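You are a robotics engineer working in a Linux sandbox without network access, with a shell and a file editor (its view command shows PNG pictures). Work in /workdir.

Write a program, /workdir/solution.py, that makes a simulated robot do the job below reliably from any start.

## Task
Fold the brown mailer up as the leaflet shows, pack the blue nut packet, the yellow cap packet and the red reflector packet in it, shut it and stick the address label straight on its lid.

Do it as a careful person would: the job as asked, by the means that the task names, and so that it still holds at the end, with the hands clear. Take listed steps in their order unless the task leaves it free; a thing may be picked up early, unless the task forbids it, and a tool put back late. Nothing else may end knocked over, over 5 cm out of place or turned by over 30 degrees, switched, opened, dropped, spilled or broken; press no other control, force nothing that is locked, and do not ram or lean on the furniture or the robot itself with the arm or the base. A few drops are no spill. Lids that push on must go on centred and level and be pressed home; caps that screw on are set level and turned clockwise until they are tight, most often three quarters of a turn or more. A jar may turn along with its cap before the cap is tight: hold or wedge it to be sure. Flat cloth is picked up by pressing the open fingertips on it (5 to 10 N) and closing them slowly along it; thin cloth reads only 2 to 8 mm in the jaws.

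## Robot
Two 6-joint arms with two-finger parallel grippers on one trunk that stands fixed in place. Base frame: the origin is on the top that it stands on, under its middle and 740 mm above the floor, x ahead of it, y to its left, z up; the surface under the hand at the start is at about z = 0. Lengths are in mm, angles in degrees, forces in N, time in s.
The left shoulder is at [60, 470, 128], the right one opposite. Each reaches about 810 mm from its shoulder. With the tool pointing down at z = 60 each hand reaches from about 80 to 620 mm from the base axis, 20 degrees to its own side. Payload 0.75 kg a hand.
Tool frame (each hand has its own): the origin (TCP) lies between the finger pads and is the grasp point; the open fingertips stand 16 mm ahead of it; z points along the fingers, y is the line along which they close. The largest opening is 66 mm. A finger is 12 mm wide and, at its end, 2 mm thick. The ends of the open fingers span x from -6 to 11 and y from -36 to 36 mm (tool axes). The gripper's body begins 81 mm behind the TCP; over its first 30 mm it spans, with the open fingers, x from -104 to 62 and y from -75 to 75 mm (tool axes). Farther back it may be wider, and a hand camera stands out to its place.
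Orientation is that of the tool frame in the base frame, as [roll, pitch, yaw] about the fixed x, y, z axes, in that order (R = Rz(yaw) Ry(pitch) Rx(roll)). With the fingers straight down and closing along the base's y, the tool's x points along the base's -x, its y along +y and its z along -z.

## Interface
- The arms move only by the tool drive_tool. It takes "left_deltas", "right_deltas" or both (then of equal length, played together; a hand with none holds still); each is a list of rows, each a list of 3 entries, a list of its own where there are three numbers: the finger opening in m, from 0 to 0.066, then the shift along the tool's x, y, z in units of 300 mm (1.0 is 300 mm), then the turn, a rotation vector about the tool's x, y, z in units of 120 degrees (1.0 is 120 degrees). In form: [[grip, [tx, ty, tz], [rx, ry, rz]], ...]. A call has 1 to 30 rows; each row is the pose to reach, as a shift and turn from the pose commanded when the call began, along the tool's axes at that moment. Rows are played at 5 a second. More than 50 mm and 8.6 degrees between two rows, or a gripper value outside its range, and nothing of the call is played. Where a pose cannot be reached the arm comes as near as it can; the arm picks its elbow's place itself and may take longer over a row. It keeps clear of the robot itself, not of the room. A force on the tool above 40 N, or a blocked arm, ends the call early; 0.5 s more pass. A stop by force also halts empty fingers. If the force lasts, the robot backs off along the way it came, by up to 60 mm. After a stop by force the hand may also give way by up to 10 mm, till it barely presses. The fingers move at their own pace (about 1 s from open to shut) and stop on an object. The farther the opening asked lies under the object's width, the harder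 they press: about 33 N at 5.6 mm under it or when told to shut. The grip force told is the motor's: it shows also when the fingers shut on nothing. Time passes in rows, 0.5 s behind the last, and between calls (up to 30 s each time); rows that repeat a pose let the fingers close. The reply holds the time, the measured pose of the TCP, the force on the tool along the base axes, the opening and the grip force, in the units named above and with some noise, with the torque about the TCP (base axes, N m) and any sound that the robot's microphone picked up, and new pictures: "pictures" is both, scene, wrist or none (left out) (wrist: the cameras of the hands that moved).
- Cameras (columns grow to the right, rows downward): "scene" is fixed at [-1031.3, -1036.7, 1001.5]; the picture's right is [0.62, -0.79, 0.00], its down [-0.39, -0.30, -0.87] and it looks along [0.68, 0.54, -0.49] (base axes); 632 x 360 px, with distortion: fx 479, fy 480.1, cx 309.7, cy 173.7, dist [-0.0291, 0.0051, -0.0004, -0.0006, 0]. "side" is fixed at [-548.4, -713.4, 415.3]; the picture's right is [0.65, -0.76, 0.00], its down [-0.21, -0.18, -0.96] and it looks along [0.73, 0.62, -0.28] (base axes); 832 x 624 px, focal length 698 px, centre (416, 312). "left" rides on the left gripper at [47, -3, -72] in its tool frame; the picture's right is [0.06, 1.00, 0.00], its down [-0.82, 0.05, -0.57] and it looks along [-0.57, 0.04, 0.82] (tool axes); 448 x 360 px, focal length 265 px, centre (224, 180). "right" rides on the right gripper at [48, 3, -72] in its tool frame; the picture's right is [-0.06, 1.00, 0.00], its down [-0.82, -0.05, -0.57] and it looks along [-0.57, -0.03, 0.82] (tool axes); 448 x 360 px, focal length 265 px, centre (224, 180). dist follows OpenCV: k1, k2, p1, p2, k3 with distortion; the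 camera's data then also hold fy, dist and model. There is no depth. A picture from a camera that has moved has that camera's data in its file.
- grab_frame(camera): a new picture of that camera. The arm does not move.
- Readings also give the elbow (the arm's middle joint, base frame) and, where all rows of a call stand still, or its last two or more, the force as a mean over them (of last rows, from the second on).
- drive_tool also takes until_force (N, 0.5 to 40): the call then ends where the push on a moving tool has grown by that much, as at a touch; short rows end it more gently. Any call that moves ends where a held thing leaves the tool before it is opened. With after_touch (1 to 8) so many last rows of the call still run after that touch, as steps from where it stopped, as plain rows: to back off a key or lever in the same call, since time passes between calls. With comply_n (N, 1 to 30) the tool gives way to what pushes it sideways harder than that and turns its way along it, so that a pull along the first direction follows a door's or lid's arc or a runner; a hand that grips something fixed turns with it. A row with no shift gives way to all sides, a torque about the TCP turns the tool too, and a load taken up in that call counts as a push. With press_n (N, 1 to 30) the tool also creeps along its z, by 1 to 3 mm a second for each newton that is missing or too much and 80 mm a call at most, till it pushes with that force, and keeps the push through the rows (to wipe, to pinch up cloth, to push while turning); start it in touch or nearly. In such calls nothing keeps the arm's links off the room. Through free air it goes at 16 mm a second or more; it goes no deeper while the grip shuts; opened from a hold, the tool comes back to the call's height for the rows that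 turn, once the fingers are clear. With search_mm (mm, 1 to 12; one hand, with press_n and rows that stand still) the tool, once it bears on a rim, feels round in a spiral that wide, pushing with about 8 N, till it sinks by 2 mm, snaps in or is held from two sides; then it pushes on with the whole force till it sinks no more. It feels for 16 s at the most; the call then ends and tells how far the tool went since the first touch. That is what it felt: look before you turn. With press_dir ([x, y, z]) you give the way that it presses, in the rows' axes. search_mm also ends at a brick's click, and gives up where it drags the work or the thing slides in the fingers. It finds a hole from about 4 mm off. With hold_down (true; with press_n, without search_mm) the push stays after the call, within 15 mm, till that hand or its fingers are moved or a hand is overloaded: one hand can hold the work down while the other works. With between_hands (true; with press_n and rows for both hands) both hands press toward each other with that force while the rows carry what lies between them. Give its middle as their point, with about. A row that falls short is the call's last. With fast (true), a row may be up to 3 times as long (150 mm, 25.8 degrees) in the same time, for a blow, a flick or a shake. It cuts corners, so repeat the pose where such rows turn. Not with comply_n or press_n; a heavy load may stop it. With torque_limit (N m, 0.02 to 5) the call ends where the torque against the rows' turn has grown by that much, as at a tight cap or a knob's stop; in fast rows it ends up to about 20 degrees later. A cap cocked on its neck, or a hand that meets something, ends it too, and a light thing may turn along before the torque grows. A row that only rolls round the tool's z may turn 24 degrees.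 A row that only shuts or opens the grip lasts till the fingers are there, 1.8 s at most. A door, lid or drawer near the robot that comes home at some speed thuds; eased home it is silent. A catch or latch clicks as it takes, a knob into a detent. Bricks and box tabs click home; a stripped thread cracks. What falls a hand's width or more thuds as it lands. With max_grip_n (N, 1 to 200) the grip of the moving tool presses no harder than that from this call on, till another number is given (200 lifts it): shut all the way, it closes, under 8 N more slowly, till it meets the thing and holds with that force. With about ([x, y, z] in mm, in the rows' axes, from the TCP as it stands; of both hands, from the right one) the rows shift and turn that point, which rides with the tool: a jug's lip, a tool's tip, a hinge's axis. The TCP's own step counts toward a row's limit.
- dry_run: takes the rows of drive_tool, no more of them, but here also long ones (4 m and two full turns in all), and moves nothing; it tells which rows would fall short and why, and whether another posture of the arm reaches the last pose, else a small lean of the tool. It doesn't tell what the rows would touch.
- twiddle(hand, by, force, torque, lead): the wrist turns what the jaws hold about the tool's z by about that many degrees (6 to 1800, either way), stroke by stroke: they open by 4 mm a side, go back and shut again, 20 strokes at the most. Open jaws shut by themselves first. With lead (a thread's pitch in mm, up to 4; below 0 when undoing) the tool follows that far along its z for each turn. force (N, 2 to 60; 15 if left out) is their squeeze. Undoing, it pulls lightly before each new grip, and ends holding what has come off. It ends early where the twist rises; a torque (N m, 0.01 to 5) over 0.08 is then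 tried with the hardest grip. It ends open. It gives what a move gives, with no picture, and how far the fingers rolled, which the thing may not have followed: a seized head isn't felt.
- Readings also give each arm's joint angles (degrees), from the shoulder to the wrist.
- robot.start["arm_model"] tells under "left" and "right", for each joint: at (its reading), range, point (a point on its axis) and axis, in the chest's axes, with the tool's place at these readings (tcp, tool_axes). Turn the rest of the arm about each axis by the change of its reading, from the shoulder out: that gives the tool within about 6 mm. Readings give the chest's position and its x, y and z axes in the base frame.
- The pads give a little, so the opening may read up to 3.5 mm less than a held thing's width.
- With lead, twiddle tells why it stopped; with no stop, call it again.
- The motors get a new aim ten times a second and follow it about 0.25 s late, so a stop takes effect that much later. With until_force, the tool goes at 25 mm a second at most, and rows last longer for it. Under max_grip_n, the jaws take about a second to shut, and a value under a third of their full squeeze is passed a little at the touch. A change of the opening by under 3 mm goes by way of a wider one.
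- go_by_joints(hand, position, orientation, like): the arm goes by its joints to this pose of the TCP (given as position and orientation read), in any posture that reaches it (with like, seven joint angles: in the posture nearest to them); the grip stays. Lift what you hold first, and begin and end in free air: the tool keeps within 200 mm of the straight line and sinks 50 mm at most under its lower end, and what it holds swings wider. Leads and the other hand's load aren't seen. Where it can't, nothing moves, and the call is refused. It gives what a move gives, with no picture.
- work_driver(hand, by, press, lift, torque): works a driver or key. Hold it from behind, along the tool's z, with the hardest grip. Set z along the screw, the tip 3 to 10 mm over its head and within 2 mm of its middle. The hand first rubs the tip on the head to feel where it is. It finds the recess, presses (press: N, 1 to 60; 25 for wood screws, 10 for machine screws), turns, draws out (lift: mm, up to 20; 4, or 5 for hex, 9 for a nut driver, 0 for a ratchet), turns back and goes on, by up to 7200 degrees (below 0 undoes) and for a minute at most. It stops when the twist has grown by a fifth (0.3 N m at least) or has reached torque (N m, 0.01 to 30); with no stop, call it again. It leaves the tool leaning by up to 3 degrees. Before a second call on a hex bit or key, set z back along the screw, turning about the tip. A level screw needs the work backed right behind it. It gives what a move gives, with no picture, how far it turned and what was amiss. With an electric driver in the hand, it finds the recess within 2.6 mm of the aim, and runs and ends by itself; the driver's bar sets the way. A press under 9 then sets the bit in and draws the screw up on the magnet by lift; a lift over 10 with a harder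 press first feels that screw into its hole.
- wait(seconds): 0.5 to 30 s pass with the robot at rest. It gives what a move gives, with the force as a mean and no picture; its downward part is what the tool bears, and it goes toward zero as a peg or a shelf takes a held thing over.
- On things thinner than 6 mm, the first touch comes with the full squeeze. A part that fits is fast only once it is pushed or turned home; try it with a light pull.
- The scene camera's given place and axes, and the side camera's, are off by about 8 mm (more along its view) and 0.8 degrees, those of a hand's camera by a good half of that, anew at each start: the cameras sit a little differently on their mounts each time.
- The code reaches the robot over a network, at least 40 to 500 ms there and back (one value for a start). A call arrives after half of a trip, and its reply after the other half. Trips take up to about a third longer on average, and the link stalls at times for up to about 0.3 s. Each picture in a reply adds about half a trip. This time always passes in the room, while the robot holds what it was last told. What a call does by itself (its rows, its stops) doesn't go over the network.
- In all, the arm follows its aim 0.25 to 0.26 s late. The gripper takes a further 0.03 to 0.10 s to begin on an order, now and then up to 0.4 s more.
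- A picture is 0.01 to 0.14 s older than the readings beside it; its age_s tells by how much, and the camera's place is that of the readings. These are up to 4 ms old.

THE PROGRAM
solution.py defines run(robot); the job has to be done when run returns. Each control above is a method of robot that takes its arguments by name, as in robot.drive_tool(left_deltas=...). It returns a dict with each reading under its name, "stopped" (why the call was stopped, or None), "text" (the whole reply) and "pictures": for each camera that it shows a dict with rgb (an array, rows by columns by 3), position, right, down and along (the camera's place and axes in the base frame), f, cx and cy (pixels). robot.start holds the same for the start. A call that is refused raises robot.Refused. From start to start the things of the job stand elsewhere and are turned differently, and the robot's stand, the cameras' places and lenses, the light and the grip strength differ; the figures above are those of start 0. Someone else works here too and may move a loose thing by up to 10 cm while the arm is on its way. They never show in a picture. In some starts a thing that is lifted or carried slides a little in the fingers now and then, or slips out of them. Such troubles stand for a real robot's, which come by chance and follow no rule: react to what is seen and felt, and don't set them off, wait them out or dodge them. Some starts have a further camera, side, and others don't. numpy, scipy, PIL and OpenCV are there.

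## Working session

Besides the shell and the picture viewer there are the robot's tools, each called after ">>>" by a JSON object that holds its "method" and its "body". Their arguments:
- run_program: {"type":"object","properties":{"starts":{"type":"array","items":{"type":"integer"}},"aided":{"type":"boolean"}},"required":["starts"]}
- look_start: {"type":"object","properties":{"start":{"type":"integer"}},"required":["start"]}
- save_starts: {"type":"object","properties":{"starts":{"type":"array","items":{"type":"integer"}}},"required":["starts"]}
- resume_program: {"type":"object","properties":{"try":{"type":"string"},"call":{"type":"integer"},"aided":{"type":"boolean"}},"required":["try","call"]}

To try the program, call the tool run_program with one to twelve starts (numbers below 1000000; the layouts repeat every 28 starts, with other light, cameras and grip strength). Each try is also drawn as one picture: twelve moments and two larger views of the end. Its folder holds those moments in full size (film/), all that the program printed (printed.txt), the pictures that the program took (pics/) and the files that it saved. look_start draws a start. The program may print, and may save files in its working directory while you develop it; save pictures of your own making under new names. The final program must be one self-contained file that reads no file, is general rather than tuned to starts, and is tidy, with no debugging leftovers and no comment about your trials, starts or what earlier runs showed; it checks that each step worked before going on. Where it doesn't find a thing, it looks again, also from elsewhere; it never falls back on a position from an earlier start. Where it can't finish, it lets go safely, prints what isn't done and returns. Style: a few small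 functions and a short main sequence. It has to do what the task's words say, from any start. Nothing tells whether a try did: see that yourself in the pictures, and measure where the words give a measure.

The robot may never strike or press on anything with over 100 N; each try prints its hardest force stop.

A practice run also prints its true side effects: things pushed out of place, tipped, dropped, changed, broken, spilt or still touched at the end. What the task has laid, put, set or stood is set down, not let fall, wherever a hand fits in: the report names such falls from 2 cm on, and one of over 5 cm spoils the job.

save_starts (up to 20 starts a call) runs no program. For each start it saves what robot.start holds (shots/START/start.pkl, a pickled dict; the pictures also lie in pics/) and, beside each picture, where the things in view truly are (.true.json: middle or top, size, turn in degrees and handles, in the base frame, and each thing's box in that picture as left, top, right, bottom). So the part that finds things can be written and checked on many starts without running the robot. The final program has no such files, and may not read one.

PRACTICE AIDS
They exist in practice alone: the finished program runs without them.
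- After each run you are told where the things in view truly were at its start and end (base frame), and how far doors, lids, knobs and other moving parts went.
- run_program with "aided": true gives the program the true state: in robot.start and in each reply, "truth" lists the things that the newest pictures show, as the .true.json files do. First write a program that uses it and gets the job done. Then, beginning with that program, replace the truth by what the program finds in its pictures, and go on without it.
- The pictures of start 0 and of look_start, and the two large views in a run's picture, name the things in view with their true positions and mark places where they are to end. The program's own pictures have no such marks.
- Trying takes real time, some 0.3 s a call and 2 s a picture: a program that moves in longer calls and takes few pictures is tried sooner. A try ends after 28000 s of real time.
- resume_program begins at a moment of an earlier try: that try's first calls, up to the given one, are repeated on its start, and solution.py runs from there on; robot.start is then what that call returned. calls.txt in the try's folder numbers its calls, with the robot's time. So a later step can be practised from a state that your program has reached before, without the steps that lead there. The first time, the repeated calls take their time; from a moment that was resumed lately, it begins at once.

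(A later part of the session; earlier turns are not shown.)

```bash
cd /workdir; cat dev/fold.py
```

```text
# ---------------------------------------------------------------- folding

ROLLING_PLACE = (213, 165, 0)           # where both hands reach the right wall
LID_LEVEL = 61.
SURVEY = {'left': ((270, 100, 250, 60), (170, 340, 330, 90), (260, 380, 240, 15), (160, 350, 340, 165), (175, 160, 250, -165)),
          'right': ((310, -130, 240, 75), (180, -90, 330, 165), (260, -20, 270, 110), (215, 50, 320, -45))}


def tour(rig, box):
    """Pictures of the blank from all round, by both hands; the last of each shows the fingers nearly shut."""
    views = []
    for arm in rig.arms:
        watch(rig, box, arm)
    for arm in rig.arms:
        for *eye, heading in SURVEY[arm.side]:
            travel(rig, arm, looking(arm, eye, apply(box.pose, (60, 0, 0)), heading), grip=OPEN, over=0)
            views += rig.views(arm)
        watch(rig, box, arm)
        rig.grip(arm, 12)
        views += rig.views(arm)
        rig.grip(arm, OPEN)
    return views


def survey(rig, box):
    """Finds the flat blank, and learns from it where the hands truly are."""
    views = [rig.scene()]
    for _ in range(4):
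        box.place[:] = 110, 150, 0
        search(box, views, 180, 80)
        views = tour(rig, box)
        calibrate(rig.arms, box, views)
        found = support(box, views)[1] > .8
        for arm in rig.arms:
            if not found:
                arm.stand[:] = arm.offsets[:] = arm.seat[:] = 0
            arm.aim = arm.aim._replace(pose=arm.pose)
        if found:
            return
    raise Trouble('the flat mailer is not to be seen')


def lever(rig, arm, crease, length, s, top, tilt, squeeze):
    """One finger presses beside a flat flap's crease, the other takes its edge, and the hand rolls. Tells how far."""
    def span(tilt, gap, z=2.5):
        return crease @ hand((-3.5, 0, z), 180, tilt, finger=s * gap / 2, roll=90 - 90 * s)
    gap, lifted = length + 3, 0
    rig.go(arm, span(tilt, length + 7, 14), span(tilt, length + 7, 8), mm=12, free=True)
    arm.bearing = 20 * s
    rig.go(arm, span(tilt, length + 7), (span(tilt, length + 7), -16 * UP), mm=3)
    bear(rig, arm, 22)
    try:
        rig.go(arm, *[span(tilt, gap)] * 6, grip=length - 14, max_grip_n=squeeze)
        bear(rig, arm, 22)
        for tilt in (-10, -22, -35, -top):
            rig.go(arm, span(tilt, gap), degrees=2)
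            if arm.gap < length - 9.5:
                break
            lifted = -tilt
            bear(rig, arm, 22, 1)
        rig.go(arm, (span(tilt / 2, gap), -10 * UP), degrees=3)
    except Stopped:
        pass
    rig.go(arm, (span(tilt / 2, OPEN, 9), 0 * UP), *[span(tilt / 2, OPEN, 9)] * 2, span(tilt / 2, OPEN, 50), grip=OPEN, max_grip_n=200)
    arm.bearing = 0
    return lifted


def prise(rig, box, name, crease, length, s, top):
    """Breaks a flat flap's crease, so that its edge stands off the table."""
    for tilt, squeeze in ((2.8, 8), (3.6, 10), (3.4, 8), (2.8, 11), (4.2, 9), (2.2, 8)):
        approach(rig, box, rig.left, crease @ hand((-3.5, 0, 22), 180, 2.8, finger=s * (length + 7) / 2, roll=90 - 90 * s),
                 grip=length + 7, over=40 if apart(rig.left.goal, box.pose @ crease) < 90 else 120)
        lifted = lever(rig, rig.left, box.pose @ crease, length, s, top, tilt, squeeze)
        box.expect(10, **{name: max(sprung(lifted + 3), box.angles[name])})
        if not look(rig, box):
            inspect(rig, box)
        if box.angles[name] > (12 if lifted > 30 else 17):
            return
    if box.angles[name] < 12:
        raise Trouble(f'the {name} flap would not lift')


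def in_plane(point, inward, s):
    """The tool in a flat panel's plane, its fingertips at point."""
    return hand((*point, CARD / 2), inward, 90, roll=90 - 90 * s)


def local(box, panel, **angles):
    return inv(box.pose) @ box.frame(panel, **angles)


def drag(rig, box, place):
    """Each hand presses its fingertips on the flat blank, and together they draw it to a place."""
    def hold(arm, at):
        point, heading, tilt = ((50, 60, CARD), 110, 0) if arm is rig.left else ((150, -85, CARD), 85, 30)
        return hand(apply(planar(*at), point), heading, tilt)

    def pull(arm, path):
        spots = [hold(arm, at) for at in path]
        return [(B, 7.5 * unit(B[:3, 3] - A[:3, 3]) + arm.aim.push / 2 - 8 * UP) for A, B in zip(spots, spots[1:])]
    for slack in (1, 1, 1.3, 1.6, 2, 2, 2.2):
        if np.all(np.abs(box.place - place) < np.array([10, 8, 3.5]) * slack):
            return
        for arm in rig.arms:
            press(rig, arm, hold(arm, box.place), 11)
        path = np.linspace(box.place, place, int(np.max(np.abs(box.place - place) / (6, 6, 2))) + 3)
        box.place[:] = place
        rig.move({arm: pull(arm, path) for arm in rig.arms})
        let_up(rig, *rig.arms, mm=60)
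        watch(rig, box, rig.right)
        if not look(rig, box):
            inspect(rig, box)
    raise Trouble('the blank would not slide')


def front_wall(rig, box):
    """Lifts the front wall where its ears pass the robot's post and shoulder, and folds it far over: it springs back."""
    arm, grasp, clear = rig.left, in_plane((-100.5, 45), 0, 1), np.array([92, 200, 0])

    def at(angle, place=clear):
        return planar(*place) @ local(box, 'front', front=angle) @ grasp
    if box.angles['front'] < 30:
        drag(rig, box, (88, 211, 2))
        prise(rig, box, 'front', planar(-56.5, 45, 180), 59, 1, 38)
    first = max(box.angles['front'], 36)
    pinch(rig, box, arm, local(box, 'front', front=first) @ grasp, 44, 30, 90, check=first > 36, side=(-28, 0, 3) if first < 50 else None)
    aside, box.place[:] = box.place - clear, clear
    box.expect(15, front=55)
    rig.go(arm, *[at(a, clear + aside * max(1 - (a - first) / 40, 0)) for a in steps(first, 130, 5)], push=-3 * UP)
    box.expect(8, front=83, left_front_ear=-8, right_front_ear=-8)
    with suppress(Stopped):
        rig.go(arm, (at(136), -9 * UP), (at(150), -13 * UP), degrees=3)
        for push in range(6):
            if push < 2 or arm.pose[2, 3] > at(149)[2, 3]:
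                rig.go(arm, push=arm.aim.push - UP * min(34 - arm.force[2], 7))
    box.place[:] = 52, 205, 0
    rig.go(arm, (at(135), -4 * UP), *[at(a) for a in steps(130, 86, 6)])
    rig.go(arm, at(86, box.place), mm=8, degrees=2)
    release(rig, arm, 40, 25)


def back_wall(rig, box):
    """Draws the tuck flap over the base, which folds the back wall, while the other hand holds the blank down."""
    arm, grasp = rig.left, in_plane((252, -10), 180, -1)

    def at(back, lid, tuck):
        return box.frame('tuck', back=back, lid=lid, tuck=tuck) @ grasp
    if box.angles['back'] < 10 and box.angles['tuck'] < 16:
        prise(rig, box, 'tuck', planar(225, 0, 0), 52, -1, 45)
    press(rig, rig.right, box.pose @ hand((25, -172, CARD), 120, 33), 25)
    first = box.angles['back']
    lift = [at(a, np.interp(a, (0, 30), (0, 12)), np.interp(a, (0, 40, 110, 140), (56, 30, 10, 5))) for a in steps(first, 144, 4)]
    pinch(rig, box, arm, inv(box.pose) @ lift[0], 52, 30, 90 + 2 * first, check=False, side=None if first > 10 else (20, 0, 5))
    box.expect(8, back=74, tuck=20, left_back_ear=-4, right_back_ear=-4)
    box.angles['lid'] = 3
    rig.go(arm, *lift, *[lift[-1]] * 2, mm=15)
    rig.go(arm, *[at(a, np.interp(a, (78, 144), (2, 12)), np.interp(a, (78, 144), (20, 5))) for a in steps(144, 78, 5)])
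    release(rig, arm, 35, 25)
    let_up(rig, rig.right, mm=120)


def grab_front(rig, box, check=True):
    pose = local(box, 'front') @ in_plane((-89, 72), -20, 1)
    return pinch(rig, box, rig.left, pose, 36, check=check)


def on_back(box, angle):
    """The left hand's pinch on the back wall, from the left."""
    return local(box, 'back', back=angle) @ aimed((103, 76, CARD / 2), (.42, 1, 0), (1, 0, 0))


def grab_side(rig, box, arm, x=-15, lean=0., check=True):
    """Pinches the finished side wall on the hand's own side."""
    pose = aimed((x, SIGN[arm.side] * 94.6, 32 + 25 * lean), (-lean, 0, 1), (-1, 0, 0))
    return pinch(rig, box, arm, pose, 34, 50, 130, check)


# For each small flap the strokes that fold it: (its angle, the hand's lean outward, its lean inward, its roll, its lift).
STROKES = {
    'right_back_ear': [[(0, .9, -.1, -14, 0), (30, .9, 0, -14, 0), (60, .9, .28, -14, 0), (90, .75, .55, -14, 0), (166, .5, .8, -14, 0)]],
    'right_front_ear': [[(0, .35, 0, -20, 6), (60, .5, .17, 0, 0), (164, .5, .42, 0, 0)]],
    'left_back_ear': [[(0, 1, -.35, 20, 0), (75, 1.1, .35, -25, 0)],
                      [(15, .35, 1, 55, 14), (60, .25, .9, 75, 12), (100, .2, .8, 95, 6), (168, .3, .9, 100, 0)]],
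    'left_front_ear': [[(0, .3, 0, -50, 6), (80, .4, -.12, -70, 0), (120, .4, -.05, -80, 0), (160, .3, .2, -90, 0)]],
    'left_wing': [[(48, .6, .2, 0, 0), (85, .55, .5, 0, 0), (170, .6, 1.25, 65, 0)]],
    'right_wing': [[(48, .6, .2, 10, 0), (85, .6, .5, 20, 0), (170, .8, 1.25, 75, 0)]]}


def sprung(angle):
    """Where a flap comes to rest that was folded to this angle."""
    return max(.545 * (angle - 8), 0)


def stroke_pose(box, flap, stroke, angle, off=3.):
    parent, crease, _, _ = PANELS[flap]
    W, (along, r) = box.frame(parent), {'front': (-78.5, 40), 'back': (78.5, 40), 'lid': (162, 37)}[parent]
    out, up, inward = W[:3, 1] * np.sign(crease[1]), W[:3, 0] * np.sign(along), W[:3, 2]
    angles, *columns = np.array(stroke).T
    lean_out, lean_in, roll, lift = (np.interp(angle, angles, c) for c in columns)
    a, roll = np.radians([angle, roll])
    tip = (apply(W, (along, crease[1], CARD / 2)) + out * (r * np.cos(a) + off * np.sin(a))
           + inward * (r * np.sin(a) - off * np.cos(a)) + up * lift)
    return aimed(tip, up + out * lean_out + inward * lean_in, inward * np.sin(roll) - out * np.cos(roll))


def fold_flap(rig, box, arm, flap):
    """Pushes an ear or a wing round with the fingertips, so far that it springs back to square."""
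    for stroke in STROKES[flap][-1 if box.angles[flap] > 30 else 0:]:
        def at(angle, off=3.):
            return stroke_pose(box, flap, stroke, angle, off)
        first, top = stroke[0][0] or min(box.angles[flap], 0), stroke[-1][0]
        outside = back(at(first, 24), 50) if first > 0 else shift(*box.way(0, SIGN[arm.side] * 25, 40)) @ at(first, 26)
        travel(rig, arm, outside, grip=0, over=85)
        rig.go(arm, at(first, np.interp(first, (15, 48), (21, 0))), free=True)
        box.expect(12, **{flap: sprung(top)})
        rig.go(arm, *[at(a) for a in steps(first, top, 6)], mm=8)
        rig.go(arm, *[at(a) for a in steps(top, sprung(top) - 18, 10)], back(at(sprung(top) - 18, 8), 50), mm=12)


def ears(rig, box, arm):
    holder = rig.other(arm)
    if arm is rig.right:
        held = slide(rig, box, holder, grab_front(rig, box), (228, 194, 0))
    else:
        held = slide(rig, box, holder, grab_side(rig, box, holder), (224, 54, 0))
    for wall in ('back', 'front'):
        if box.angles[f'{arm.side}_{wall}_ear'] < 72:
            fold_flap(rig, box, arm, f'{arm.side}_{wall}_ear')
    if arm is rig.right:
        stand_up(rig, box, slide(rig, box, holder, held, ROLLING_PLACE))
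    release(rig, holder)


def side_hand(box, s, tip, tilt, finger, roll=0):
    """The hand over a side wall, closing across it; finger: how far outward of its middle the fingertip at tip is."""
    return aimed(tip, UP + box.way(0, s, 0) * np.tan(np.radians(tilt)), (box.pose @ turn('z', roll))[:3, 0] * -1, finger * -s)


def rolling(box, s, angle, tilt=35., finger=33., roll=0):
    """The hand whose fingertip pushes the side flap, for the sum of the flap's three angles."""
    outer, over = min(angle, 90), max(angle - 90, 0)
    side, top = SIDES[s < 0], min(over / 2, 66)
    F = box.frame(side + '_inner', **{side + '_outer': outer, side + '_top': top, side + '_inner': over - top})
    return side_hand(box, s, apply(F, (-15, s * np.interp(angle, (90, 170, 270), (200, 207, 190)), -1)), tilt, finger, roll)


def raise_side(rig, box, arm, held):
    """The holder tips the mailer, so that a finger gets under the side flap and stands it up."""
    holder, s = rig.other(arm), SIGN[arm.side]
    edge, roll = (221, 0) if s < 0 else (-100, 25)

    def tipped(share):
        return box.pose @ turn('x', s * share * np.degrees(np.arcsin(68 / (221 + abs(edge)))), (0, edge, 0))

    def at(angle):
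        return rolling(box, s, angle, roll=np.interp(angle, (35, 92), (roll, 0)))
    aside, hook = shift(*box.way(0, 34, 0)), side_hand(box, s, apply(tipped(1), (-15, s * 199, -26)), 35, 33, roll)
    rig.go(holder, (holder.goal, 0 * UP), (aside if s < 0 else np.eye(4)) @ tipped(1) @ held, degrees=1.5, mm=6)
    travel(rig, arm, hook if s < 0 else aside @ hook, grip=OPEN, over=160)
    rig.move({holder: [tipped(1) @ held], arm: [hook]}, mm=8)
    shares = np.linspace(.1, 1, 10)
    rig.move({holder: [tipped(1 - t) @ held for t in shares], arm: [blend(hook, at(35), t) for t in shares]})
    rig.go(holder, push=-8 * UP)
    box.expect(15, **{arm.side + '_outer': 40})
    rig.go(arm, *[at(a) for a in steps(35, 92, 5)], mm=10)


def astride_side(box, s, tilt, gap, y=99.5, z=35.):
    """The hand across a side wall, the outer fingertip at y, z."""
    return side_hand(box, s, apply(box.pose, (-15, s * y, z)), tilt, gap / 2)


# The stages of closing a roll: the hand's tilt, its opening, and the height of the fingertip behind the wall.
ROLL = ((33, 52, 49), (22, 52, 42), (14, 44, 39), (5, 36, 37), (-4, 20, 35))


def roll_over(rig, box, arm):
    """Pushes the standing side flap over the ears, and changes fingers on it."""
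    s = SIGN[arm.side]
    rig.go(arm, *[rolling(box, s, a, np.interp(a, (90, 150), (35, 40))) for a in steps(92, 150, 5)], mm=10)
    rig.go(arm, *[(rolling(box, s, 150, 40, g / 2), None, g) for g in steps(OPEN, 0, 9)])
    rig.go(arm, rolling(box, s, 150, 18, 0), *[(rolling(box, s, 150, 18, -g / 2), None, g) for g in steps(0, OPEN, 9)])
    rig.go(arm, astride_side(box, s, 26, OPEN, 114, 53), *[(astride_side(box, s, t, g, 48 + g, z), None, g)
                                                           for t, g, z in ((29, 60, 51), (31, 56, 50), ROLL[0])], mm=4)


def gather(rig, box, arm):
    """Takes a roll that has sprung open between the fingers, and stands it up again."""
    s = SIGN[arm.side]
    travel(rig, arm, astride_side(box, s, 28, OPEN, 160, 85), grip=OPEN, over=160)
    rig.go(arm, astride_side(box, s, 28, OPEN, 160, 42), astride_side(box, s, 28, OPEN, 140, 40), mm=6)
    rig.go(arm, astride_side(box, s, 30, 52, 124, 44), astride_side(box, s, *ROLL[0][:2], 96.5, ROLL[0][2]), grip=52, mm=5)


def close_roll(rig, box, arm, y):
    """One fingertip backs the wall at y while the other turns the flap down inside it; then they squeeze the two together."""
    s = SIGN[arm.side]
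    for first, last in zip(ROLL, ROLL[1:]):
        stages = [(tilt, 4 * round(gap / 4), z) for tilt, gap, z in np.linspace(first, last, 5)[1:]]
        with suppress(Slipped):
            rig.go(arm, *[(astride_side(box, s, tilt, gap, y, z), None, gap) for tilt, gap, z in stages])
    rig.go(arm, *[(astride_side(box, s, -5, 16), -3 * UP)] * 4, grip=0, max_grip_n=22)
    if not 6.5 < arm.gap < 24:
        raise Trouble('the roll has not gone down inside the ears')


def lean(rig, box, arm, tilt, z=38., push=0., squeeze=22, degrees=3.):
    """Tilts the hand that squeezes a roll, and slides it to the height z."""
    with suppress(Slipped):
        rig.go(arm, (astride_side(box, SIGN[arm.side], tilt, arm.gap, 99, z), -push * UP), grip=0, degrees=degrees, mm=5, max_grip_n=squeeze)


def work_in(rig, box, arm, clicks, strokes):
    """Strokes the squeezed roll down till its tabs click in. Leaning out first lifts tabs that drag on the base."""
    for _ in range(strokes):
        tilt = 2
        for _ in range(4):
            if arm.gap < (9.7 if tilt < 12 else 11.8):
                break
            for tilt in (-3, 3, 12)[tilt < 12:]:
                lean(rig, box, arm, tilt, 40)
        lean(rig, box, arm, tilt, 40, 27, 16)
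        for share in np.linspace(.25, 1, 4):
            lean(rig, box, arm, tilt * (1 - share) + share, 40 - 22 * share, 27, 16, .4)
        lean(rig, box, arm, -4, 18, 20, 25, 2)
        lean(rig, box, arm, 2, 18, 10, 8)
        if rig.clicks >= clicks + 2:
            return True
        lean(rig, box, arm, 2, 38, -5, 5)
        lean(rig, box, arm, 2)
    return False


def press_home(rig, box, arm, clicks):
    """Lets go of the rolled wall and, unless its tabs have clicked in, presses on its top."""
    s, T, y = SIGN[arm.side], arm.goal, apply(inv(box.pose) @ arm.pose, TIP)[1]

    def over(height, tilt=4):
        return side_hand(box, s, apply(box.pose, (-15, y - s * 1.5, 63 + height)), tilt, 0)
    rig.go(arm, *[(T, None, 20)] * 3, (T, 0 * UP, 26), over(10), over(45, 12), max_grip_n=200)
    if rig.clicks < clicks + 2:
        rig.go(arm, *[over(45, 12)] * 3, over(14), grip=0, free=True)
        rig.go(arm, over(0), (over(0), -22 * UP), over(0), mm=3)
        rig.go(arm, (over(0), 0 * UP), over(5), over(45, 12))
    if rig.clicks >= clicks + 2:
        box.locked.add(arm.side)
        box.expect(3, front=91, back=85, **{arm.side + '_' + name: angle for name, angle in
                                             (('front_ear', 90), ('back_ear', 90), ('outer', 90), ('top', 83), ('inner', 97))})


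def stand_up(rig, box, held):
    """The left hand turns the front wall, which it holds, upright."""
    upright = turn('y', 92 - box.angles['front'], (-56.5, 0, CARD / 2))
    rig.go(rig.left, (box.pose @ upright @ held, -6 * UP), degrees=3)
    box.expect(5, front=84)


def side_wall(rig, box, arm, held, meanwhile=lambda: None):
    """Rolls a side wall up and in."""
    fresh = box.angles[arm.side + '_outer'] < 25
    if fresh:
        raise_side(rig, box, arm, held)
    meanwhile()
    box.expect(15, **{arm.side + '_outer': 51, arm.side + '_top': 42, arm.side + '_inner': 55})
    (roll_over if fresh else gather)(rig, box, arm)
    close_roll(rig, box, arm, 100 if fresh else 97)


def right_wall(rig, box):
    """The roll only goes home between walls that lean neither out nor in, so the left hand tries them at several angles."""
    holder, arm, clicks = *rig.arms, rig.clicks

    def turn_back_wall(angle):
        rig.go(holder, (box.pose @ on_back(box, angle), -6 * UP), degrees=3)
        box.expect(5, back=84)
    if np.any(np.abs(box.place - ROLLING_PLACE) > (18, 15, 7)):
        stand_up(rig, box, slide(rig, box, holder, grab_front(rig, box), ROLLING_PLACE))
        release(rig, holder)
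    held = pinch(rig, box, holder, on_back(box, max(box.angles['back'], 70)), 56, 80)
    side_wall(rig, box, arm, held, lambda: turn_back_wall(91))
    for angle in (91, 87, 94):
        turn_back_wall(angle)
        if work_in(rig, box, arm, clicks, 1):
            break
    else:
        release(rig, holder, 80)
        stand_up(rig, box, grab_front(rig, box, check=False))
        work_in(rig, box, arm, clicks, 2)
    press_home(rig, box, arm, clicks)
    release(rig, holder, 80)


def left_wall(rig, box):
    arm, holder, clicks = *rig.arms, rig.clicks
    side_wall(rig, box, arm, slide(rig, box, holder, grab_side(rig, box, holder), (240, 62, 8)))
    work_in(rig, box, arm, clicks, 3)
    press_home(rig, box, arm, clicks)
    if 'left' in box.locked:
        rig.go(arm, shift(-30, 60, 0) @ arm.goal)
        slide(rig, box, holder, inv(box.pose) @ holder.goal, (228, 54, 0))
    release(rig, holder)


def wing(rig, box, arm):
    """Breaks a wing's crease in a pinch (a push would bend the lid instead), then pushes it round."""
    holder, s, flap = rig.other(arm), SIGN[arm.side], arm.side + '_wing'

    def at(angle):
        return local(box, flap, **{flap: angle}) @ aimed((187, s * 117, CARD / 2), (1, s * .55, 0), (0, -s, 0))
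    grab_side(rig, box, holder, *((-24, .4) if s > 0 else ()))
    rig.go(holder, push=-10 * UP)
    box.unsure['lid'] = 3
    inspect(rig, box, arm)
    if box.angles[flap] < 50:
        first = box.angles[flap]
        pinch(rig, box, arm, at(first), 30, 50, 230, check=False)
        box.expect(12, **{flap: sprung(110)})
        rig.go(arm, *[box.pose @ at(a) for a in (*steps(first, 110, 5), *steps(110, 61, 6))])
        release(rig, arm, 45, 20)
        rig.go(arm, shift(*box.way(0, s * 40, 0)) @ arm.goal)
    fold_flap(rig, box, arm, flap)
    rig.go(arm, shift(*box.way(-30, s * 40, 0)) @ arm.goal)
    release(rig, holder)
    rig.go(holder, shift(*box.way(-30, -s * 60, 0)) @ holder.goal)


def tuck(rig, box):
    """Bends the tuck flap, and by it the lid, so that the lid leans over the box."""
    arm, holder = rig.arms

    def at(lid, angle):
        return box.frame('tuck', lid=lid, tuck=angle) @ in_plane((250, 35), 210, -1)
    grab_side(rig, box, holder, -24, .4)
    rig.go(holder, push=-10 * UP)
    inspect(rig, box, arm)
    lid, first = box.angles['lid'], box.angles['tuck']
    pinch(rig, box, arm, inv(box.pose) @ at(lid, first), 44, 55, check=False)
    box.expect(10, tuck=54)
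    rig.go(arm, *[at(lid, a) for a in (*steps(first, 105, 5), *steps(105, 45, 6))])
    release(rig, holder)
    rig.go(holder, shift(*box.way(-30, -60, 0)) @ holder.goal)
    watch(rig, box, holder)
    box.expect(10, lid=26)
    rig.go(arm, *[(at(a, 45), -7 * UP) for a in steps(lid, 55, 2.5)])
    rig.go(arm, *[(at(a, 56), 0 * UP) for a in steps(50, 33, 4)])
    release(rig, arm, 95, 24)


def tuck_in(rig, box):
    """With the right hand behind the box, one finger steers the tuck flap in, and the other presses the lid down."""
    arm, stop = rig.arms

    def astride(tip, finger, gap):
        return aimed(tip, box.way(-.27, 0, 1), box.way(0, -1, 0), finger * gap / 2)

    def closing(a):
        share = np.interp(a, (lid, tucked), (0, 1))
        tip = apply(box.frame('tuck', lid=a, tuck=angle + (120 - angle) * share), (261, 0, 0))
        return astride(tip, -1, 44), box.way(np.interp(a, (lid, tucked, inside), (0, 5, 2)), 0, -2 * share)
    lid, angle, level = box.angles['lid'], box.angles['tuck'], 180 - box.angles['back']
    tucked, inside = max(level - 38, lid + 3), max(level - 21, lid + 6)
    behind = box.pose @ aimed((60, 0, 45), (.75, -.6, 1), (0, 1, 0))
    travel(rig, stop, shift(*box.way(20, -20, 50)) @ behind, grip=0, over=250)
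    rig.go(stop, shift(*box.way(10, 0, 0)) @ behind, behind, mm=15)
    travel(rig, arm, shift(0, 0, 30) @ closing(lid)[0], grip=44, over=230)
    rig.go(arm, closing(lid)[0], mm=10)
    box.expect(15, lid=45, tuck=50)
    path = [closing(a) for a in steps(lid, tucked, 2)]
    rig.move({arm: path, stop: [(behind, box.way(-3, 0, 0) * t) for t in np.linspace(0, 1, len(path))]})
    rig.go(arm, *[closing(a) for a in steps(tucked, inside, 2)])
    rear = apply(arm.goal, TIP + (0, 22, 0))
    rig.move({arm: [(astride(rear, 1, g), -2 * UP, g) for g in steps(44, OPEN, 4)], stop: [(behind, 0 * UP)]})
    rig.go(arm, *[astride(apply(box.frame('lid', lid=a), (185, 0, 0)), 1, OPEN) for a in steps(level - 16, level, 2)], mm=5)
    rig.go(arm, push=-10 * UP)
    box.expect(15, lid=92, tuck=86, back=88)
    let_up(rig, arm, mm=90)
    rig.go(stop, shift(*box.way(20, -20, 120)) @ stop.goal)


def make_room(rig, box):
    """Pushes the mailer away from the robot's post, which the hand with the label has to pass; a finger each side of the notch."""
    behind, pushed = (box.pose @ aimed((x, 0, 36), (-.35, .2, 1), (1, 0, 0)) for x in (-84, -64 + 272 - box.place[0]))
    travel(rig, rig.left, shift(0, 0, 45) @ behind, behind, grip=OPEN)
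    box.place[0] = 272
    rig.go(rig.left, pushed, mm=5)
    rig.go(rig.left, shift(*box.way(-12, 0, 4)) @ pushed, shift(*box.way(-12, 0, 55)) @ pushed)
    box.unsure['lid'] = 15


def thumb(x, y, z=0.):
    """The left hand with its shut fingertips on the lid, in the mailer's frame."""
    return aimed((x, y, LID_LEVEL + z), (.3, .35, 1), (0, 1, 0))


def press_lid(rig, box):
    """Presses the lid home, its tuck flap being in the box."""
    def at(angle, off=0):
        x, y, z = apply(local(box, 'lid', lid=angle), (200, 0, -off))
        return box.pose @ thumb(x, y, z - LID_LEVEL)
    travel(rig, rig.left, at(box.angles['lid'], 25), grip=0, over=160)
    rig.go(rig.left, *[at(a) for a in steps(box.angles['lid'], 180 - box.angles['back'], 3)], mm=6)
    rig.go(rig.left, push=-9 * UP)
    box.expect(15, lid=92, tuck=86)
    let_up(rig, rig.left)


def shut(rig, box):
    def tucked():
        inspect(rig, box)
        return box.angles['lid'] > 64
    if box.angles['lid'] < 64:
        tuck_in(rig, box)
    for _ in range(3):
        if not tucked():
            raise Trouble('the lid has sprung open')
        if box.place[0] > 256:
            return press_lid(rig, box)
        make_room(rig, box)
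    raise Trouble('the mailer would not slide')
```

```bash
cd /workdir; cat runs/058_start143/printed.txt | head -20; grep -n "STEP\|MARK\|left wall" runs/058_start143/log.txt | head -60; cat dev/roll.py
```

```text
left wall: the roll has not gone down inside the ears
left wall: the roll has not gone down inside the ears
blue packet: stopped in row 8 (right hand): the held thing left the tool; the commanded pose is now the measured one
FAULT 2 red reflector packet -20
done 14 ['label'] cpu 37
209:== left wall 216
import sys,re,glob
for d in sorted(glob.glob('/workdir/runs/'+sys.argv[1])):
    L=open(d+'/log.txt').read().split('== '+(sys.argv[2] if len(sys.argv)>2 else 'right wall'))
    if len(L)<2: continue
    out=[];last=None
    for l in L[1].split('==')[0].split('\n'):
        if 'SOUND' in l: out.append('CLICK' if 'click' in l else l[6:]); continue
        m=re.search(r'^\d+ (\w+):\d+(<\w+)?.*\]t(\d+) .* t([\d.]+) i[\d.]+ tab\S+ f([\d.]+) b([\d.]+)',l)
        if not m: continue
        fn=m[1] if m[1]!='lean' else 'W'
        s=f"{float(m[4]):.0f}" if fn not in('stand_up','roll_over','gather') else ''
        fb=f"(f{float(m[5]):.0f} b{float(m[6]):.1f}{' T'+m[3] if int(m[3])>1 else ''})"
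        if fn!=last: out.append('|'+fn[:5]); 
        if fn in('roll_over',): last=fn; continue
        key=(round(float(m[5])/3),round(float(m[6])/1.5),int(m[3])>1)
        out.append(s+(fb if key!=globals().get('k0') or fn=='stand_up' else '')); k0=key; last=fn
    print(d[-3:],' '.join(x for x in out if x)[:900])
```

```bash
cd /workdir; cat dev/arm.py dev/hands.py; cat dev/dbg.py
```

```text
# ---------------------------------------------------------------- moving the arms

SIDES = ('left', 'right')
DOWN = np.diag([-1., 1., -1., 1.])
TIP = np.array([3.4, 0, 16.3])          # the middle of the shut fingertips, in the tool frame
OPEN = 66.
REACH = 599.                            # from the shoulder to the wrist
JOINT_AXES = (2, 1, 1, 2, 1, 2)
STIFFNESS = np.array([200., 340, 320, 60, 120, 40])     # N m a radian


class Trouble(Exception):
    """A step has not worked."""


class Stopped(Trouble):
    """The robot has ended a move early."""


class Slipped(Stopped):
    """It has done so because something left the fingers."""


def droop_and_drag(side, q):
    """How far each joint sags under the arm's weight, and how far friction lets it trail its command."""
    frames = links(side, q)
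    out = frames[0][:3, 0]
    weights = ((7.8, frames[1], (20, 0, 200)), (3.1, frames[2], (0, 0, 100)), (4., frames[3], (0, 0, 250)),
               (10., frames[5], (-18, 0, 93)))
    shoulder, elbow = (sum(w * (apply(F, c) - frames[j][:3, 3]) @ out for w, F, c in weights[j - 1:]) / 1000
                       for j in (1, 2))
    return np.array([0, .09 * shoulder, .11 * elbow, 0, 0, 0]), np.array([.18, .1 + .063 * abs(shoulder), .47, .2, .26, .2])


def within_reach(side, T):
    """T, leaned about the fingertips by up to 15 degrees where the arm is too short for it."""
    for _ in range(30):
        wrist = apply(T, (0, 0, -HAND)) - SHOULDER[side]
        if np.linalg.norm(wrist) < REACH:
            break
        T = turn(unit(np.cross(T[:3, 2], wrist)), .5, apply(T, TIP)) @ T
    return T


class Aim(NamedTuple):
    """What a hand is to do: its true pose, its opening and the force (N, base axes) that its fingertips exert."""
    pose: np.ndarray
    grip: float
    push: np.ndarray


class Arm:
    """One arm. Its poses are where the tool truly is: the readings, corrected by its stand and its joints' offsets."""

    def __init__(self, side, reply):
        self.side, self.bearing = side, 0.
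        self.stand, self.offsets, self.seat = np.zeros((3, 6))
        self.mount = inv(read_pose(reply, side)) @ camera_pose(reply['pictures'][side])
        self.white = white_of(reply['pictures'][side])
        self.read(reply)
        self.command, self.way = read_pose(reply, side), np.zeros(6)
        self.aim = Aim(self.pose, min(self.gap, OPEN), np.zeros(3))

    def read(self, reply):
        q = read_joints(reply, self.side)
        fine = joints_for(self.side, read_pose(reply, self.side), q)
        self.q = fine if fine is not None and np.abs(fine - q).max() < .5 else q
        self.gap, self.force = reply[self.side + '_finger_gap'], np.array(reply[self.side + '_contact_force'])

    @property
    def footing(self):
        """The transform from where the arm should stand to where it does."""
        return shift(*SHOULDER[self.side]) @ twist(self.stand) @ inv(shift(*SHOULDER[self.side]))

    def true(self, q):
        return self.footing @ forward(self.side, q + self.offsets)

    @property
    def pose(self):
        return self.true(self.q)

    @property
    def camera(self):
        """The hand's camera in the tool frame."""
        return self.mount @ twist(self.seat)

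    @property
    def goal(self):
        return self.aim.pose

    def joints(self, aim, near):
        """The joint readings that reach a pose, with what the joints yield under the push added."""
        q = joints_for(self.side, inv(self.footing) @ aim.pose, near)
        if q is None:
            raise Trouble(f'the {self.side} hand cannot reach {aim.pose[:3, 3].round()}')
        tip = apply(aim.pose, TIP + (0, self.bearing, 0))
        torques = [np.cross(tip - F[:3, 3], aim.push) @ F[:3, k] for F, k in zip(links(self.side, q), JOINT_AXES)]
        return q - self.offsets + np.degrees(np.array(torques) / 1000 / STIFFNESS)

    def commands(self, aims):
        """For each aim, the command that brings the soft arm there, and the way its joints last moved."""
        q, way, out = self.joints(self.aim, self.q), self.way, []
        for aim in aims:
            last, q = q, self.joints(aim, q)
            way = np.clip(way + (q - last) / .2, -1, 1)
            droop, drag = droop_and_drag(self.side, q)
            out.append((forward(self.side, q - droop + drag * way), way))
        return out

    def learn(self, share):
        """In free air: take what is left between aim and reading into the idea of the command."""
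        droop, drag = droop_and_drag(self.side, self.q)
        self.command = blend(self.command, forward(self.side, self.q - droop + drag * self.way), share)

    def halt(self, reply, aims):
        """After a stop, the command is the pose measured then; an arm that leans on nothing has sagged since."""
        row = re.search(r'row (\d+)', reply['stopped'])
        grip = aims[min(int(row.group(1)), len(aims)) - 1 if row else -1].grip
        self.command, self.way, self.aim = read_pose(reply, self.side), np.zeros(6), Aim(self.pose, grip, np.zeros(3))
        if 'held thing' in reply['stopped']:
            self.learn(1)

    def track(self, path, grip=None, push=None, mm=30, degrees=6):
        """Rows along a path of poses; a pose may come as (pose, push) or (pose, push, grip)."""
        start, rows = self.aim._replace(grip=self.aim.grip if grip is None else grip), []
        for point in path:
            T, force, gap = (*point, None)[:3] if isinstance(point, tuple) else (point, push, None)
            T = within_reach(self.side, T)
            end = Aim(T, start.grip if gap is None else gap, start.push if force is None else np.array(force, float))
            way = untwist(inv(start.pose) @ T)
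            n = int(np.ceil(max(1, np.linalg.norm(way[:3]) / mm, np.linalg.norm(way[3:]) / degrees,
                                np.linalg.norm(end.push - start.push) / 4)))
            rows += [Aim(blend(start.pose, T, i / n), end.grip, start.push + (end.push - start.push) * i / n)
                     for i in range(1, n + 1)]
            start = end
        return rows


class Rig:
    """Both arms, and the calls that move them."""

    def __init__(self, robot):
        self.robot, self.clicks = robot, 0
        self.arms = self.left, self.right = [Arm(side, robot.start) for side in SIDES]

    def other(self, arm):
        return self.arms[arm is self.left]

    def take(self, reply):
        self.clicks += str(reply.get('heard')).count('click')
        for arm in self.arms:
            arm.read(reply)
        return reply

    def views(self, *arms):
        """New pictures from these arms' cameras."""
        pictures = self.play({arm: [arm.aim] for arm in arms}, 'wrist')['pictures']
        return [View(pictures[arm.side], arm) for arm in arms]

    def scene(self):
        return View(self.robot.grab_frame(camera='scene')['pictures']['scene'])

    def play(self, tracks, pictures='none', **options):
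        """Plays {arm: aims}, a row for each aim."""
        count = max(map(len, tracks.values()))
        for first in range(0, count, 30):
            rows, plans = {}, {}
            for arm, track in tracks.items():
                aims = (track + track[-1:] * count)[first:min(first + 30, count)]
                plans[arm] = aims, arm.commands(aims)
                moves = [untwist(inv(arm.command) @ C) for C, _ in plans[arm][1]]
                rows[arm.side + '_deltas'] = [[aim.grip / 1000, (m[:3] / 300).tolist(), (m[3:] / 120).tolist()]
                                              for aim, m in zip(aims, moves)]
            reply = self.take(self.robot.drive_tool(pictures=pictures, **rows, **options))
            for arm, (aims, commands) in plans.items():
                if reply['stopped']:
                    arm.halt(reply, aims)
                else:
                    arm.aim, (arm.command, arm.way) = aims[-1], commands[-1]
            if reply['stopped']:
                raise (Slipped if 'held thing' in reply['stopped'] else Stopped)(reply['stopped'])
        return reply

    def move(self, paths, grip=None, push=None, mm=30, degrees=6, free=False, **options):
        """Moves {arm: path}; the hands start together. With free, they end in free air."""
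        self.play({arm: arm.track(path, grip, push, mm, degrees) for arm, path in paths.items()}, **options)
        for arm in paths if free else ():
            if apart(arm.pose, arm.goal) > 14:
                arm.learn(1)
                self.play({arm: [arm.aim._replace(pose=blend(arm.pose, arm.goal, i / 5)) for i in (1, 2, 3, 4, 5, 5)]}, fast=True)
                if apart(arm.pose, arm.goal) > 18:
                    arm.learn(1)
                    goal, arm.aim = arm.goal, arm.aim._replace(pose=arm.pose)
                    raise Trouble(f'the {arm.side} hand falls short of {goal[:3, 3].round()}')
            arm.learn(.5)

    def go(self, arm, *path, **options):
        self.move({arm: path or [arm.goal]}, **options)

    def grip(self, arm, gap, rows=5, **options):
        self.go(arm, *[arm.goal] * rows, grip=gap, **options)


# ---------------------------------------------------------------- ways to use a hand

UP = np.array([0, 0, 1.])
CLEAR = 260.            # above the open lid
SIGN = {'left': 1, 'right': -1}


def hand(point, heading, tilt, finger=0., roll=0):
    """Tool pose: the tip of a finger (y offset) at point; the fingers lean toward heading and close along it."""
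    return shift(*point) @ turn('z', heading - 90) @ turn('x', tilt) @ turn('z', roll) @ DOWN @ shift(*-(TIP + (0, finger, 0)))


def aimed(tip, axis, bracket, finger=0.):
    """Tool pose: a fingertip at tip, the wrist in the direction axis from it, the camera on the side opposite bracket."""
    z = -unit(axis)
    y = unit(np.cross(bracket, z))
    T = shift(*tip)
    T[:3, :3] = np.c_[np.cross(y, z), y, z]
    return T @ shift(*-(TIP + (0, finger, 0)))


def looking(arm, eye, target, heading):
    """Tool pose: the camera at eye or as near as the arm gets, with target above the fingers in its picture; they lie toward heading."""
    for eye in np.linspace(eye, (*SHOULDER[arm.side][:2], eye[2]), 40)[:20]:
        z = unit(target - eye)
        x = unit(np.cross(turn('z', heading)[:3, 0], z))
        T = shift(*eye)
        T[:3, :3] = np.c_[x, np.cross(z, x), z]
        T = T @ turn('x', -10) @ inv(arm.camera)
        if np.linalg.norm(apply(T, (0, 0, -HAND)) - SHOULDER[arm.side]) < REACH - 2:
            break
    return T


def back(T, mm):
    return T @ shift(0, 0, -mm)


def above(T, z):
    return shift(0, 0, z - T[2, 3]) @ T


def steps(a, b, step):
    return np.linspace(a, b, int(np.ceil(abs(b - a) / step)) + 1)


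def swing(arm, A, B):
    """The poses from A to B with all joints turning evenly."""
    a, b = joints_for(arm.side, A, arm.q), joints_for(arm.side, B)
    if a is None or b is None:
        raise Trouble(f'the {arm.side} hand cannot reach {B[:3, 3].round()}')
    return [forward(arm.side, q) for q in np.linspace(a, b, int(np.abs(b - a).max() / 12) + 2)[1:]]


def aloft(arm, T, z):
    """T raised toward the height z as far as the wrist bends, and drawn in as far as the arm's reach demands."""
    for height in np.arange(z, T[2, 3], -15):
        x, y, rise = apply(above(T, height), (0, 0, -HAND)) - SHOULDER[arm.side]
        keep = min(1., np.sqrt(max(590 ** 2 - rise ** 2, 0)) / np.hypot(x, y))
        raised = shift(x * (keep - 1), y * (keep - 1), 0) @ above(T, height)
        q = joints_for(arm.side, raised, arm.q)
        if q is not None and q[4] < JOINT_HIGH[4] - 5:
            return raised
    return T


def travel(rig, arm, *path, over=120., grip=None, gently=False):
    """Up to the height over, across, and down to the path's first pose."""
    A, B = (aloft(arm, T, over) for T in (arm.goal, path[0]))
    rig.go(arm, A, A, *swing(arm, A, B), B, *path, path[-1], free=True, grip=grip,
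           **({} if gently else {'mm': 48, 'degrees': 15, 'fast': True}))


def bear(rig, arm, newtons, tries=3):
    """Trims the downward push till the hand feels that force."""
    for _ in range(tries):
        if abs(newtons - arm.force[2]) < 3:
            return
        rig.go(arm, push=np.r_[arm.aim.push[:2], max(arm.aim.push[2] - (newtons - arm.force[2]) * .8, -newtons - 15)])


def press(rig, arm, T, newtons, over=120.):
    """Sets the shut fingertips down at T."""
    travel(rig, arm, shift(0, 0, 25) @ T, over=over, grip=0)
    rig.go(arm, shift(0, 0, 7) @ T, mm=10, free=True)
    rig.go(arm, T, (T, -.7 * newtons * UP), mm=4)
    bear(rig, arm, newtons)


def let_up(rig, *arms, mm=40):
    rig.move({arm: [(arm.goal, 0 * UP), shift(0, 0, 5) @ arm.goal, shift(0, 0, mm) @ arm.goal] for arm in arms})


def release(rig, arm, mm=50, gap=30):
    rig.go(arm, (arm.goal, 0 * UP), *[(arm.goal, None, gap)] * 3, back(arm.goal, mm), max_grip_n=200)


# ---------------------------------------------------------------- keeping an eye on the mailer

def look(rig, box, *arms):
    """Updates the mailer's place and angles from these arms' cameras. Tells whether the pictures bear it out."""
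    return recognise(box, rig.views(*arms or rig.arms))


def watch(rig, box, arm, place=None, shifted=(0, 0, 0)):
    """Takes a free hand out of the way, to where its camera sees the mailer (at a place where it is going to be)."""
    s, target = SIGN[arm.side], apply(planar(*(box.place if place is None else place)), (25, 0, 55))
    eye = np.array([200 if s < 0 else 235, np.clip(target[1] + 245 * s, -230, 400), 335]) + shifted
    T = looking(arm, eye, target, np.degrees(np.arctan2(*(target - eye)[1::-1])))
    if apart(T, arm.goal) > 25 or arm.aim.grip < OPEN:
        travel(rig, arm, T, over=CLEAR if box.angles['back'] > 20 else 150)
        rig.grip(arm, OPEN, 4 if arm.gap < OPEN - 5 else 1)


def inspect(rig, box, *arms):
    """Looks at the mailer with these free hands, from elsewhere too if need be."""
    for shifted in ((0, 0, 0), (60, 0, 15), (-35, 0, 30)):
        for arm in arms or rig.arms:
            watch(rig, box, arm, shifted=shifted)
        if look(rig, box, *arms):
            return
    raise Trouble('the mailer is not where or as it should be')


def approach(rig, box, arm, pose, **options):
    """Goes to a pose in the mailer's frame, and again while the mailer turns out to lie elsewhere."""
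    for _ in range(4):
        travel(rig, arm, box.pose @ pose, **options)
        if not look(rig, box):
            inspect(rig, box)
        if apart(box.pose @ pose, arm.goal) < 10:
            return
    raise Trouble('the mailer does not stay in place')


def pinch(rig, box, arm, pose, gap, run=45, over=CLEAR, check=True, side=None):
    """Pinches card at a pose in the mailer's frame, coming along the fingers or from the side. Gives the pose back."""
    outside = back(pose, run) if side is None else shift(0, 0, 15) @ shift(*side) @ pose
    if check:
        approach(rig, box, arm, outside, grip=gap, over=over)
    else:
        travel(rig, arm, box.pose @ outside, grip=gap, over=over)
    rig.go(arm, box.pose @ (back(pose, run - 8) if side is None else shift(*side) @ pose), box.pose @ pose, mm=12)
    rig.grip(arm, 0, 6 if gap > 50 else 5)
    if arm.gap < .7:
        raise Trouble('the fingers shut on nothing')
    return pose


def slide(rig, box, arm, held, place):
    """Slides the mailer by the wall that the hand holds, and holds it down. Gives the hand's pose in its frame."""
    other = rig.other(arm)
    watch(rig, box, other, place)
    rig.go(arm, (arm.goal, 0 * UP), planar(*place) @ held, mm=10, degrees=2)
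    rig.go(arm, push=-10 * UP)
    box.place[:] = place
    inspect(rig, box, other)
    return inv(box.pose) @ arm.goal

# ======== development overlay
import pickle, base64, inspect as _insp, time as _time
np.set_printoptions(precision=1, suppress=True, linewidth=170)
LOG = open('log.txt', 'w'); LOOKS = []
def log(*a): print(*a, file=LOG, flush=True)
def arr(v, d=0): return '[' + ' '.join(f'{x:.{d}f}' for x in v).replace('-0 ', '0 ') + ']'
def short(k): return k.replace('left_', 'L').replace('right_', 'R').replace('_', '')
class Dev:
    truth = {}; old = {}; rig = None; box = None
    def __init__(s, robot, n): s.r, s.n, s.start = robot, n, robot.start; s.note(robot.start)
    def note(s, r):
        Dev.now = {t['name'].replace('brown mailer ', '').replace('brown mailer', 'base').replace('wall top', 'top').replace(' wall', '').replace('lid wing', 'wing').replace(' flap', '').replace(' ', '_'): t for t in r.get('truth', [])}
        Dev.truth.update(Dev.now); Dev.reply = r
    def __getattr__(s, k):
        def f(**a):
            s.n += 1; r = getattr(s.r, k)(**a); s.note(r)
            if r.get('heard'): log('SOUND', s.n, r['heard'])
            if r.get('stopped'): log('STOP', s.n, r['stopped'][:130]); 'held thing' in r['stopped'] or print('STOP', s.n, where(), r['stopped'][:110])
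            return r
        return f
def where():
    fr = [f.function + ':' + str(f.lineno) for f in _insp.stack(0) if f.function not in ('go', 'move', 'play', 'f', 'where', 'state', '<lambda>', 'grip', '_play', '_look', 'attempt', 'run', '_track') and 'solution' in f.filename]
    return '<'.join([fr[0]] + [x.split(':')[0] for x in fr[1:3]]) if fr else ''
def true_place():
    m = Dev.truth['base']; return np.array([*m['centre'][:2], (m['yaw'] + 180) % 180 - 90])
def true_angles(): return {k: t['now'] for k, t in Dev.truth.items() if 'now' in t}
def state(arms):
    known = 'base' in Dev.truth
    B = planar(*true_place()) if known else Dev.box.pose
    s = f"{Dev.rig.robot.n} {where()} t={Dev.reply.get('clock', 0):.0f}" + (f" box={arr(true_place())}t{Dev.truth['base']['tilt']}" if known else '')
    for a in arms: s += f" {a.side[0].upper()}{arr(apply(inv(B) @ a.pose, TIP))} e{arr(a.pose[:3, 3] - a.goal[:3, 3])} F{arr(a.force)} g={a.gap}"
    ch = {k: round(v) for k, v in true_angles().items() if abs(v - Dev.old.get(k, 0)) > 1.5}; Dev.old.update(ch)
    if any(apart(a.pose, a.goal) > 30 for a in arms): log('TEXT', [l[:200] for l in Dev.reply['text'].split('\n') if not re.match('clock|left_|right_|chest|truth', l)][:3], *[arr(a.q) for a in arms])
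    w = where()
    if known and any(k in w for k in ('work_in', 'press_home', 'close_roll', 'roll_over', 'gather', 'stand_up', 'lean')):
        A = true_angles(); sd = 'left' if 'right' in Dev.box.locked else 'right'; o, t, i = (A[sd + k] for k in ('_outer', '_top', '_inner')); c = np.radians(np.cumsum([o, t, i])); L = np.array([59, 6.7, 60.1])
        ch = {k: v for k, v in ch.items() if k not in (sd + '_outer', sd + '_top', sd + '_inner', 'front', 'back')}
        s += f" o{o} t{t} i{i} tab({98 + L @ np.cos(c):.2f},{1.5 + L @ np.sin(c):.2f}) f{A['front']} b{A['back']}"
    log(s, ' '.join(f'{short(k)}={v}' for k, v in sorted(ch.items())))
_play0, _view0, _look0, _track0 = Rig.play, Rig.views, look, track
def _play(s, tracks, pictures='none', **o):
    try: return _play0(s, tracks, pictures, **o)
    finally: pictures == 'none' and state(tracks)
def _view(s, *arms):
    vs = _view0(s, *arms)
    for v in vs:
        p = dict(Dev.reply['pictures'][v.arm.side]); p['rgb'] = cv2.imencode('.png', p['rgb'])[1]; Dev.views.append((p, v.arm.side, v.q, v.gap, s.robot.n))
    return vs
Dev.views = []
def keep(kind, prior=None):
    LOOKS.append(dict(kind=kind, where=where(), n=Dev.rig.robot.n, views=Dev.views, prior=prior, cal={a.side: (a.offsets.copy(), a.seat.copy(), a.mount, a.white, a.stand.copy()) for a in Dev.rig.arms}, truth=pickle.loads(pickle.dumps(Dev.truth)), fresh=list(Dev.now)))
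    Dev.views = []
    with open('looks.pkl', 'ab') as f: pickle.dump(LOOKS.pop(), f)
def _track(box, views):
    ok = _track0(box, views); Dev.sup.append('%d/%.2f' % ok); return ok
def _look(rig, box, *arms):
    if Dev.views: keep('other')
    prior = pickle.loads(pickle.dumps(box.__dict__)); Dev.sup = []; t = _time.process_time()
    ok = _look0(rig, box, *arms); keep('look', prior)
    s = f"{rig.robot.n} LOOK {where()} {''.join(a.side[0] for a in arms or rig.arms)} {'ok' if ok else 'BAD'} {' '.join(Dev.sup)} {_time.process_time() - t:.1f}s"
    if 'base' in Dev.truth:
        tr = true_angles(); s += f" err={arr(box.place - true_place(), 1)} " + ' '.join(f'{short(k)}={v:.0f}({tr[k]:.0f})' for k, v in box.angles.items() if k in tr and abs(v - tr[k]) > 3)
    else: s += f" {arr(box.place, 1)} " + ' '.join(f'{short(k)}={v:.0f}' for k, v in box.angles.items() if k in box.unsure and abs(v - Dev.old.get(k, 0)) > 2); Dev.old.update(box.angles)
    log(s)
    if not ok: print(s)
    return ok
Rig.play, Rig.views, look, track = _play, _view, _look, _track
_follow0 = follow
def follow(thing, view, *a):
    prior = pickle.loads(pickle.dumps(thing.__dict__)); ok = _follow0(thing, view, *a); t = Dev.now.get(thing.name.replace(' ', '_')); keep('follow', prior)
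    yaw = np.degrees(np.arctan2(thing.pose[1, 0], thing.pose[0, 0]))
    log(Dev.rig.robot.n, 'FOLLOW', where(), thing.name[:3], ok, arr(thing.place, 1), t and 'err=' + arr(np.r_[thing.pose[:3, 3] - (0, 0, thing.size[2] / 2) - t['centre'], (yaw - t['yaw'] + 45) % 90 - 45], 1) + f" tilt {t['tilt']}")
    return ok
def run(robot):
    marks, first = {}, None
    start = robot.start
    if RESUME:
        first, (n, arms, boxd, clicks) = min(pickle.loads(base64.b64decode(RESUME)), key=lambda m: sum(np.abs(a['q'] - read_joints(start, a['side'])).sum() for a in m[1][1]))
        start['pictures'] = {a['side']: dict(rgb=np.zeros((9, 9, 3)), position=(0, 0, 0), right=(1, 0, 0), down=(0, 1, 0), along=(0, 0, 1)) for a in arms}
    Dev.rig = rig = Rig(Dev(robot, n if RESUME else 0)); Dev.box = box = Box()
    if RESUME:
        box.__dict__.update(boxd); rig.clicks = clicks
        for a, d in zip(rig.arms, arms): a.__dict__.update(d); a.aim = Aim(*d['aim'])
    else:
        try: survey(rig, box)
        except Trouble as t: print('SURVEY', t); keep('survey'); return
        keep('survey'); log('cal', *[arr(v, 1) for a in rig.arms for v in (a.offsets, a.stand[:5])], arr(box.place - true_place(), 1) if 'base' in Dev.truth else '')
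    if not RESUME and EXTRA: EXTRA(rig, box); keep('extra')
    done = []
    try:
        for name, do, ok in plan(rig, box):
            if first and name != first: continue
            first = None
            marks[name] = pickle.loads(pickle.dumps((rig.robot.n, [{**a.__dict__, 'aim': tuple(a.aim)} for a in rig.arms], box.__dict__, rig.clicks)))
            pickle.dump(marks, open('marks.pkl', 'wb')); log('==', name, rig.robot.n)
            if name == UNTIL: break
            if not attempt(rig, box, name, do, ok): print('FAILED', name); assert 'packet' in name, name
            done.append(name)
    except Trouble as t: print('GAVE UP', name, t)
    except AssertionError: pass
    if Dev.views: keep('other')
    print('done', len(done), done[-1:], 'cpu', round(_time.process_time()))
```

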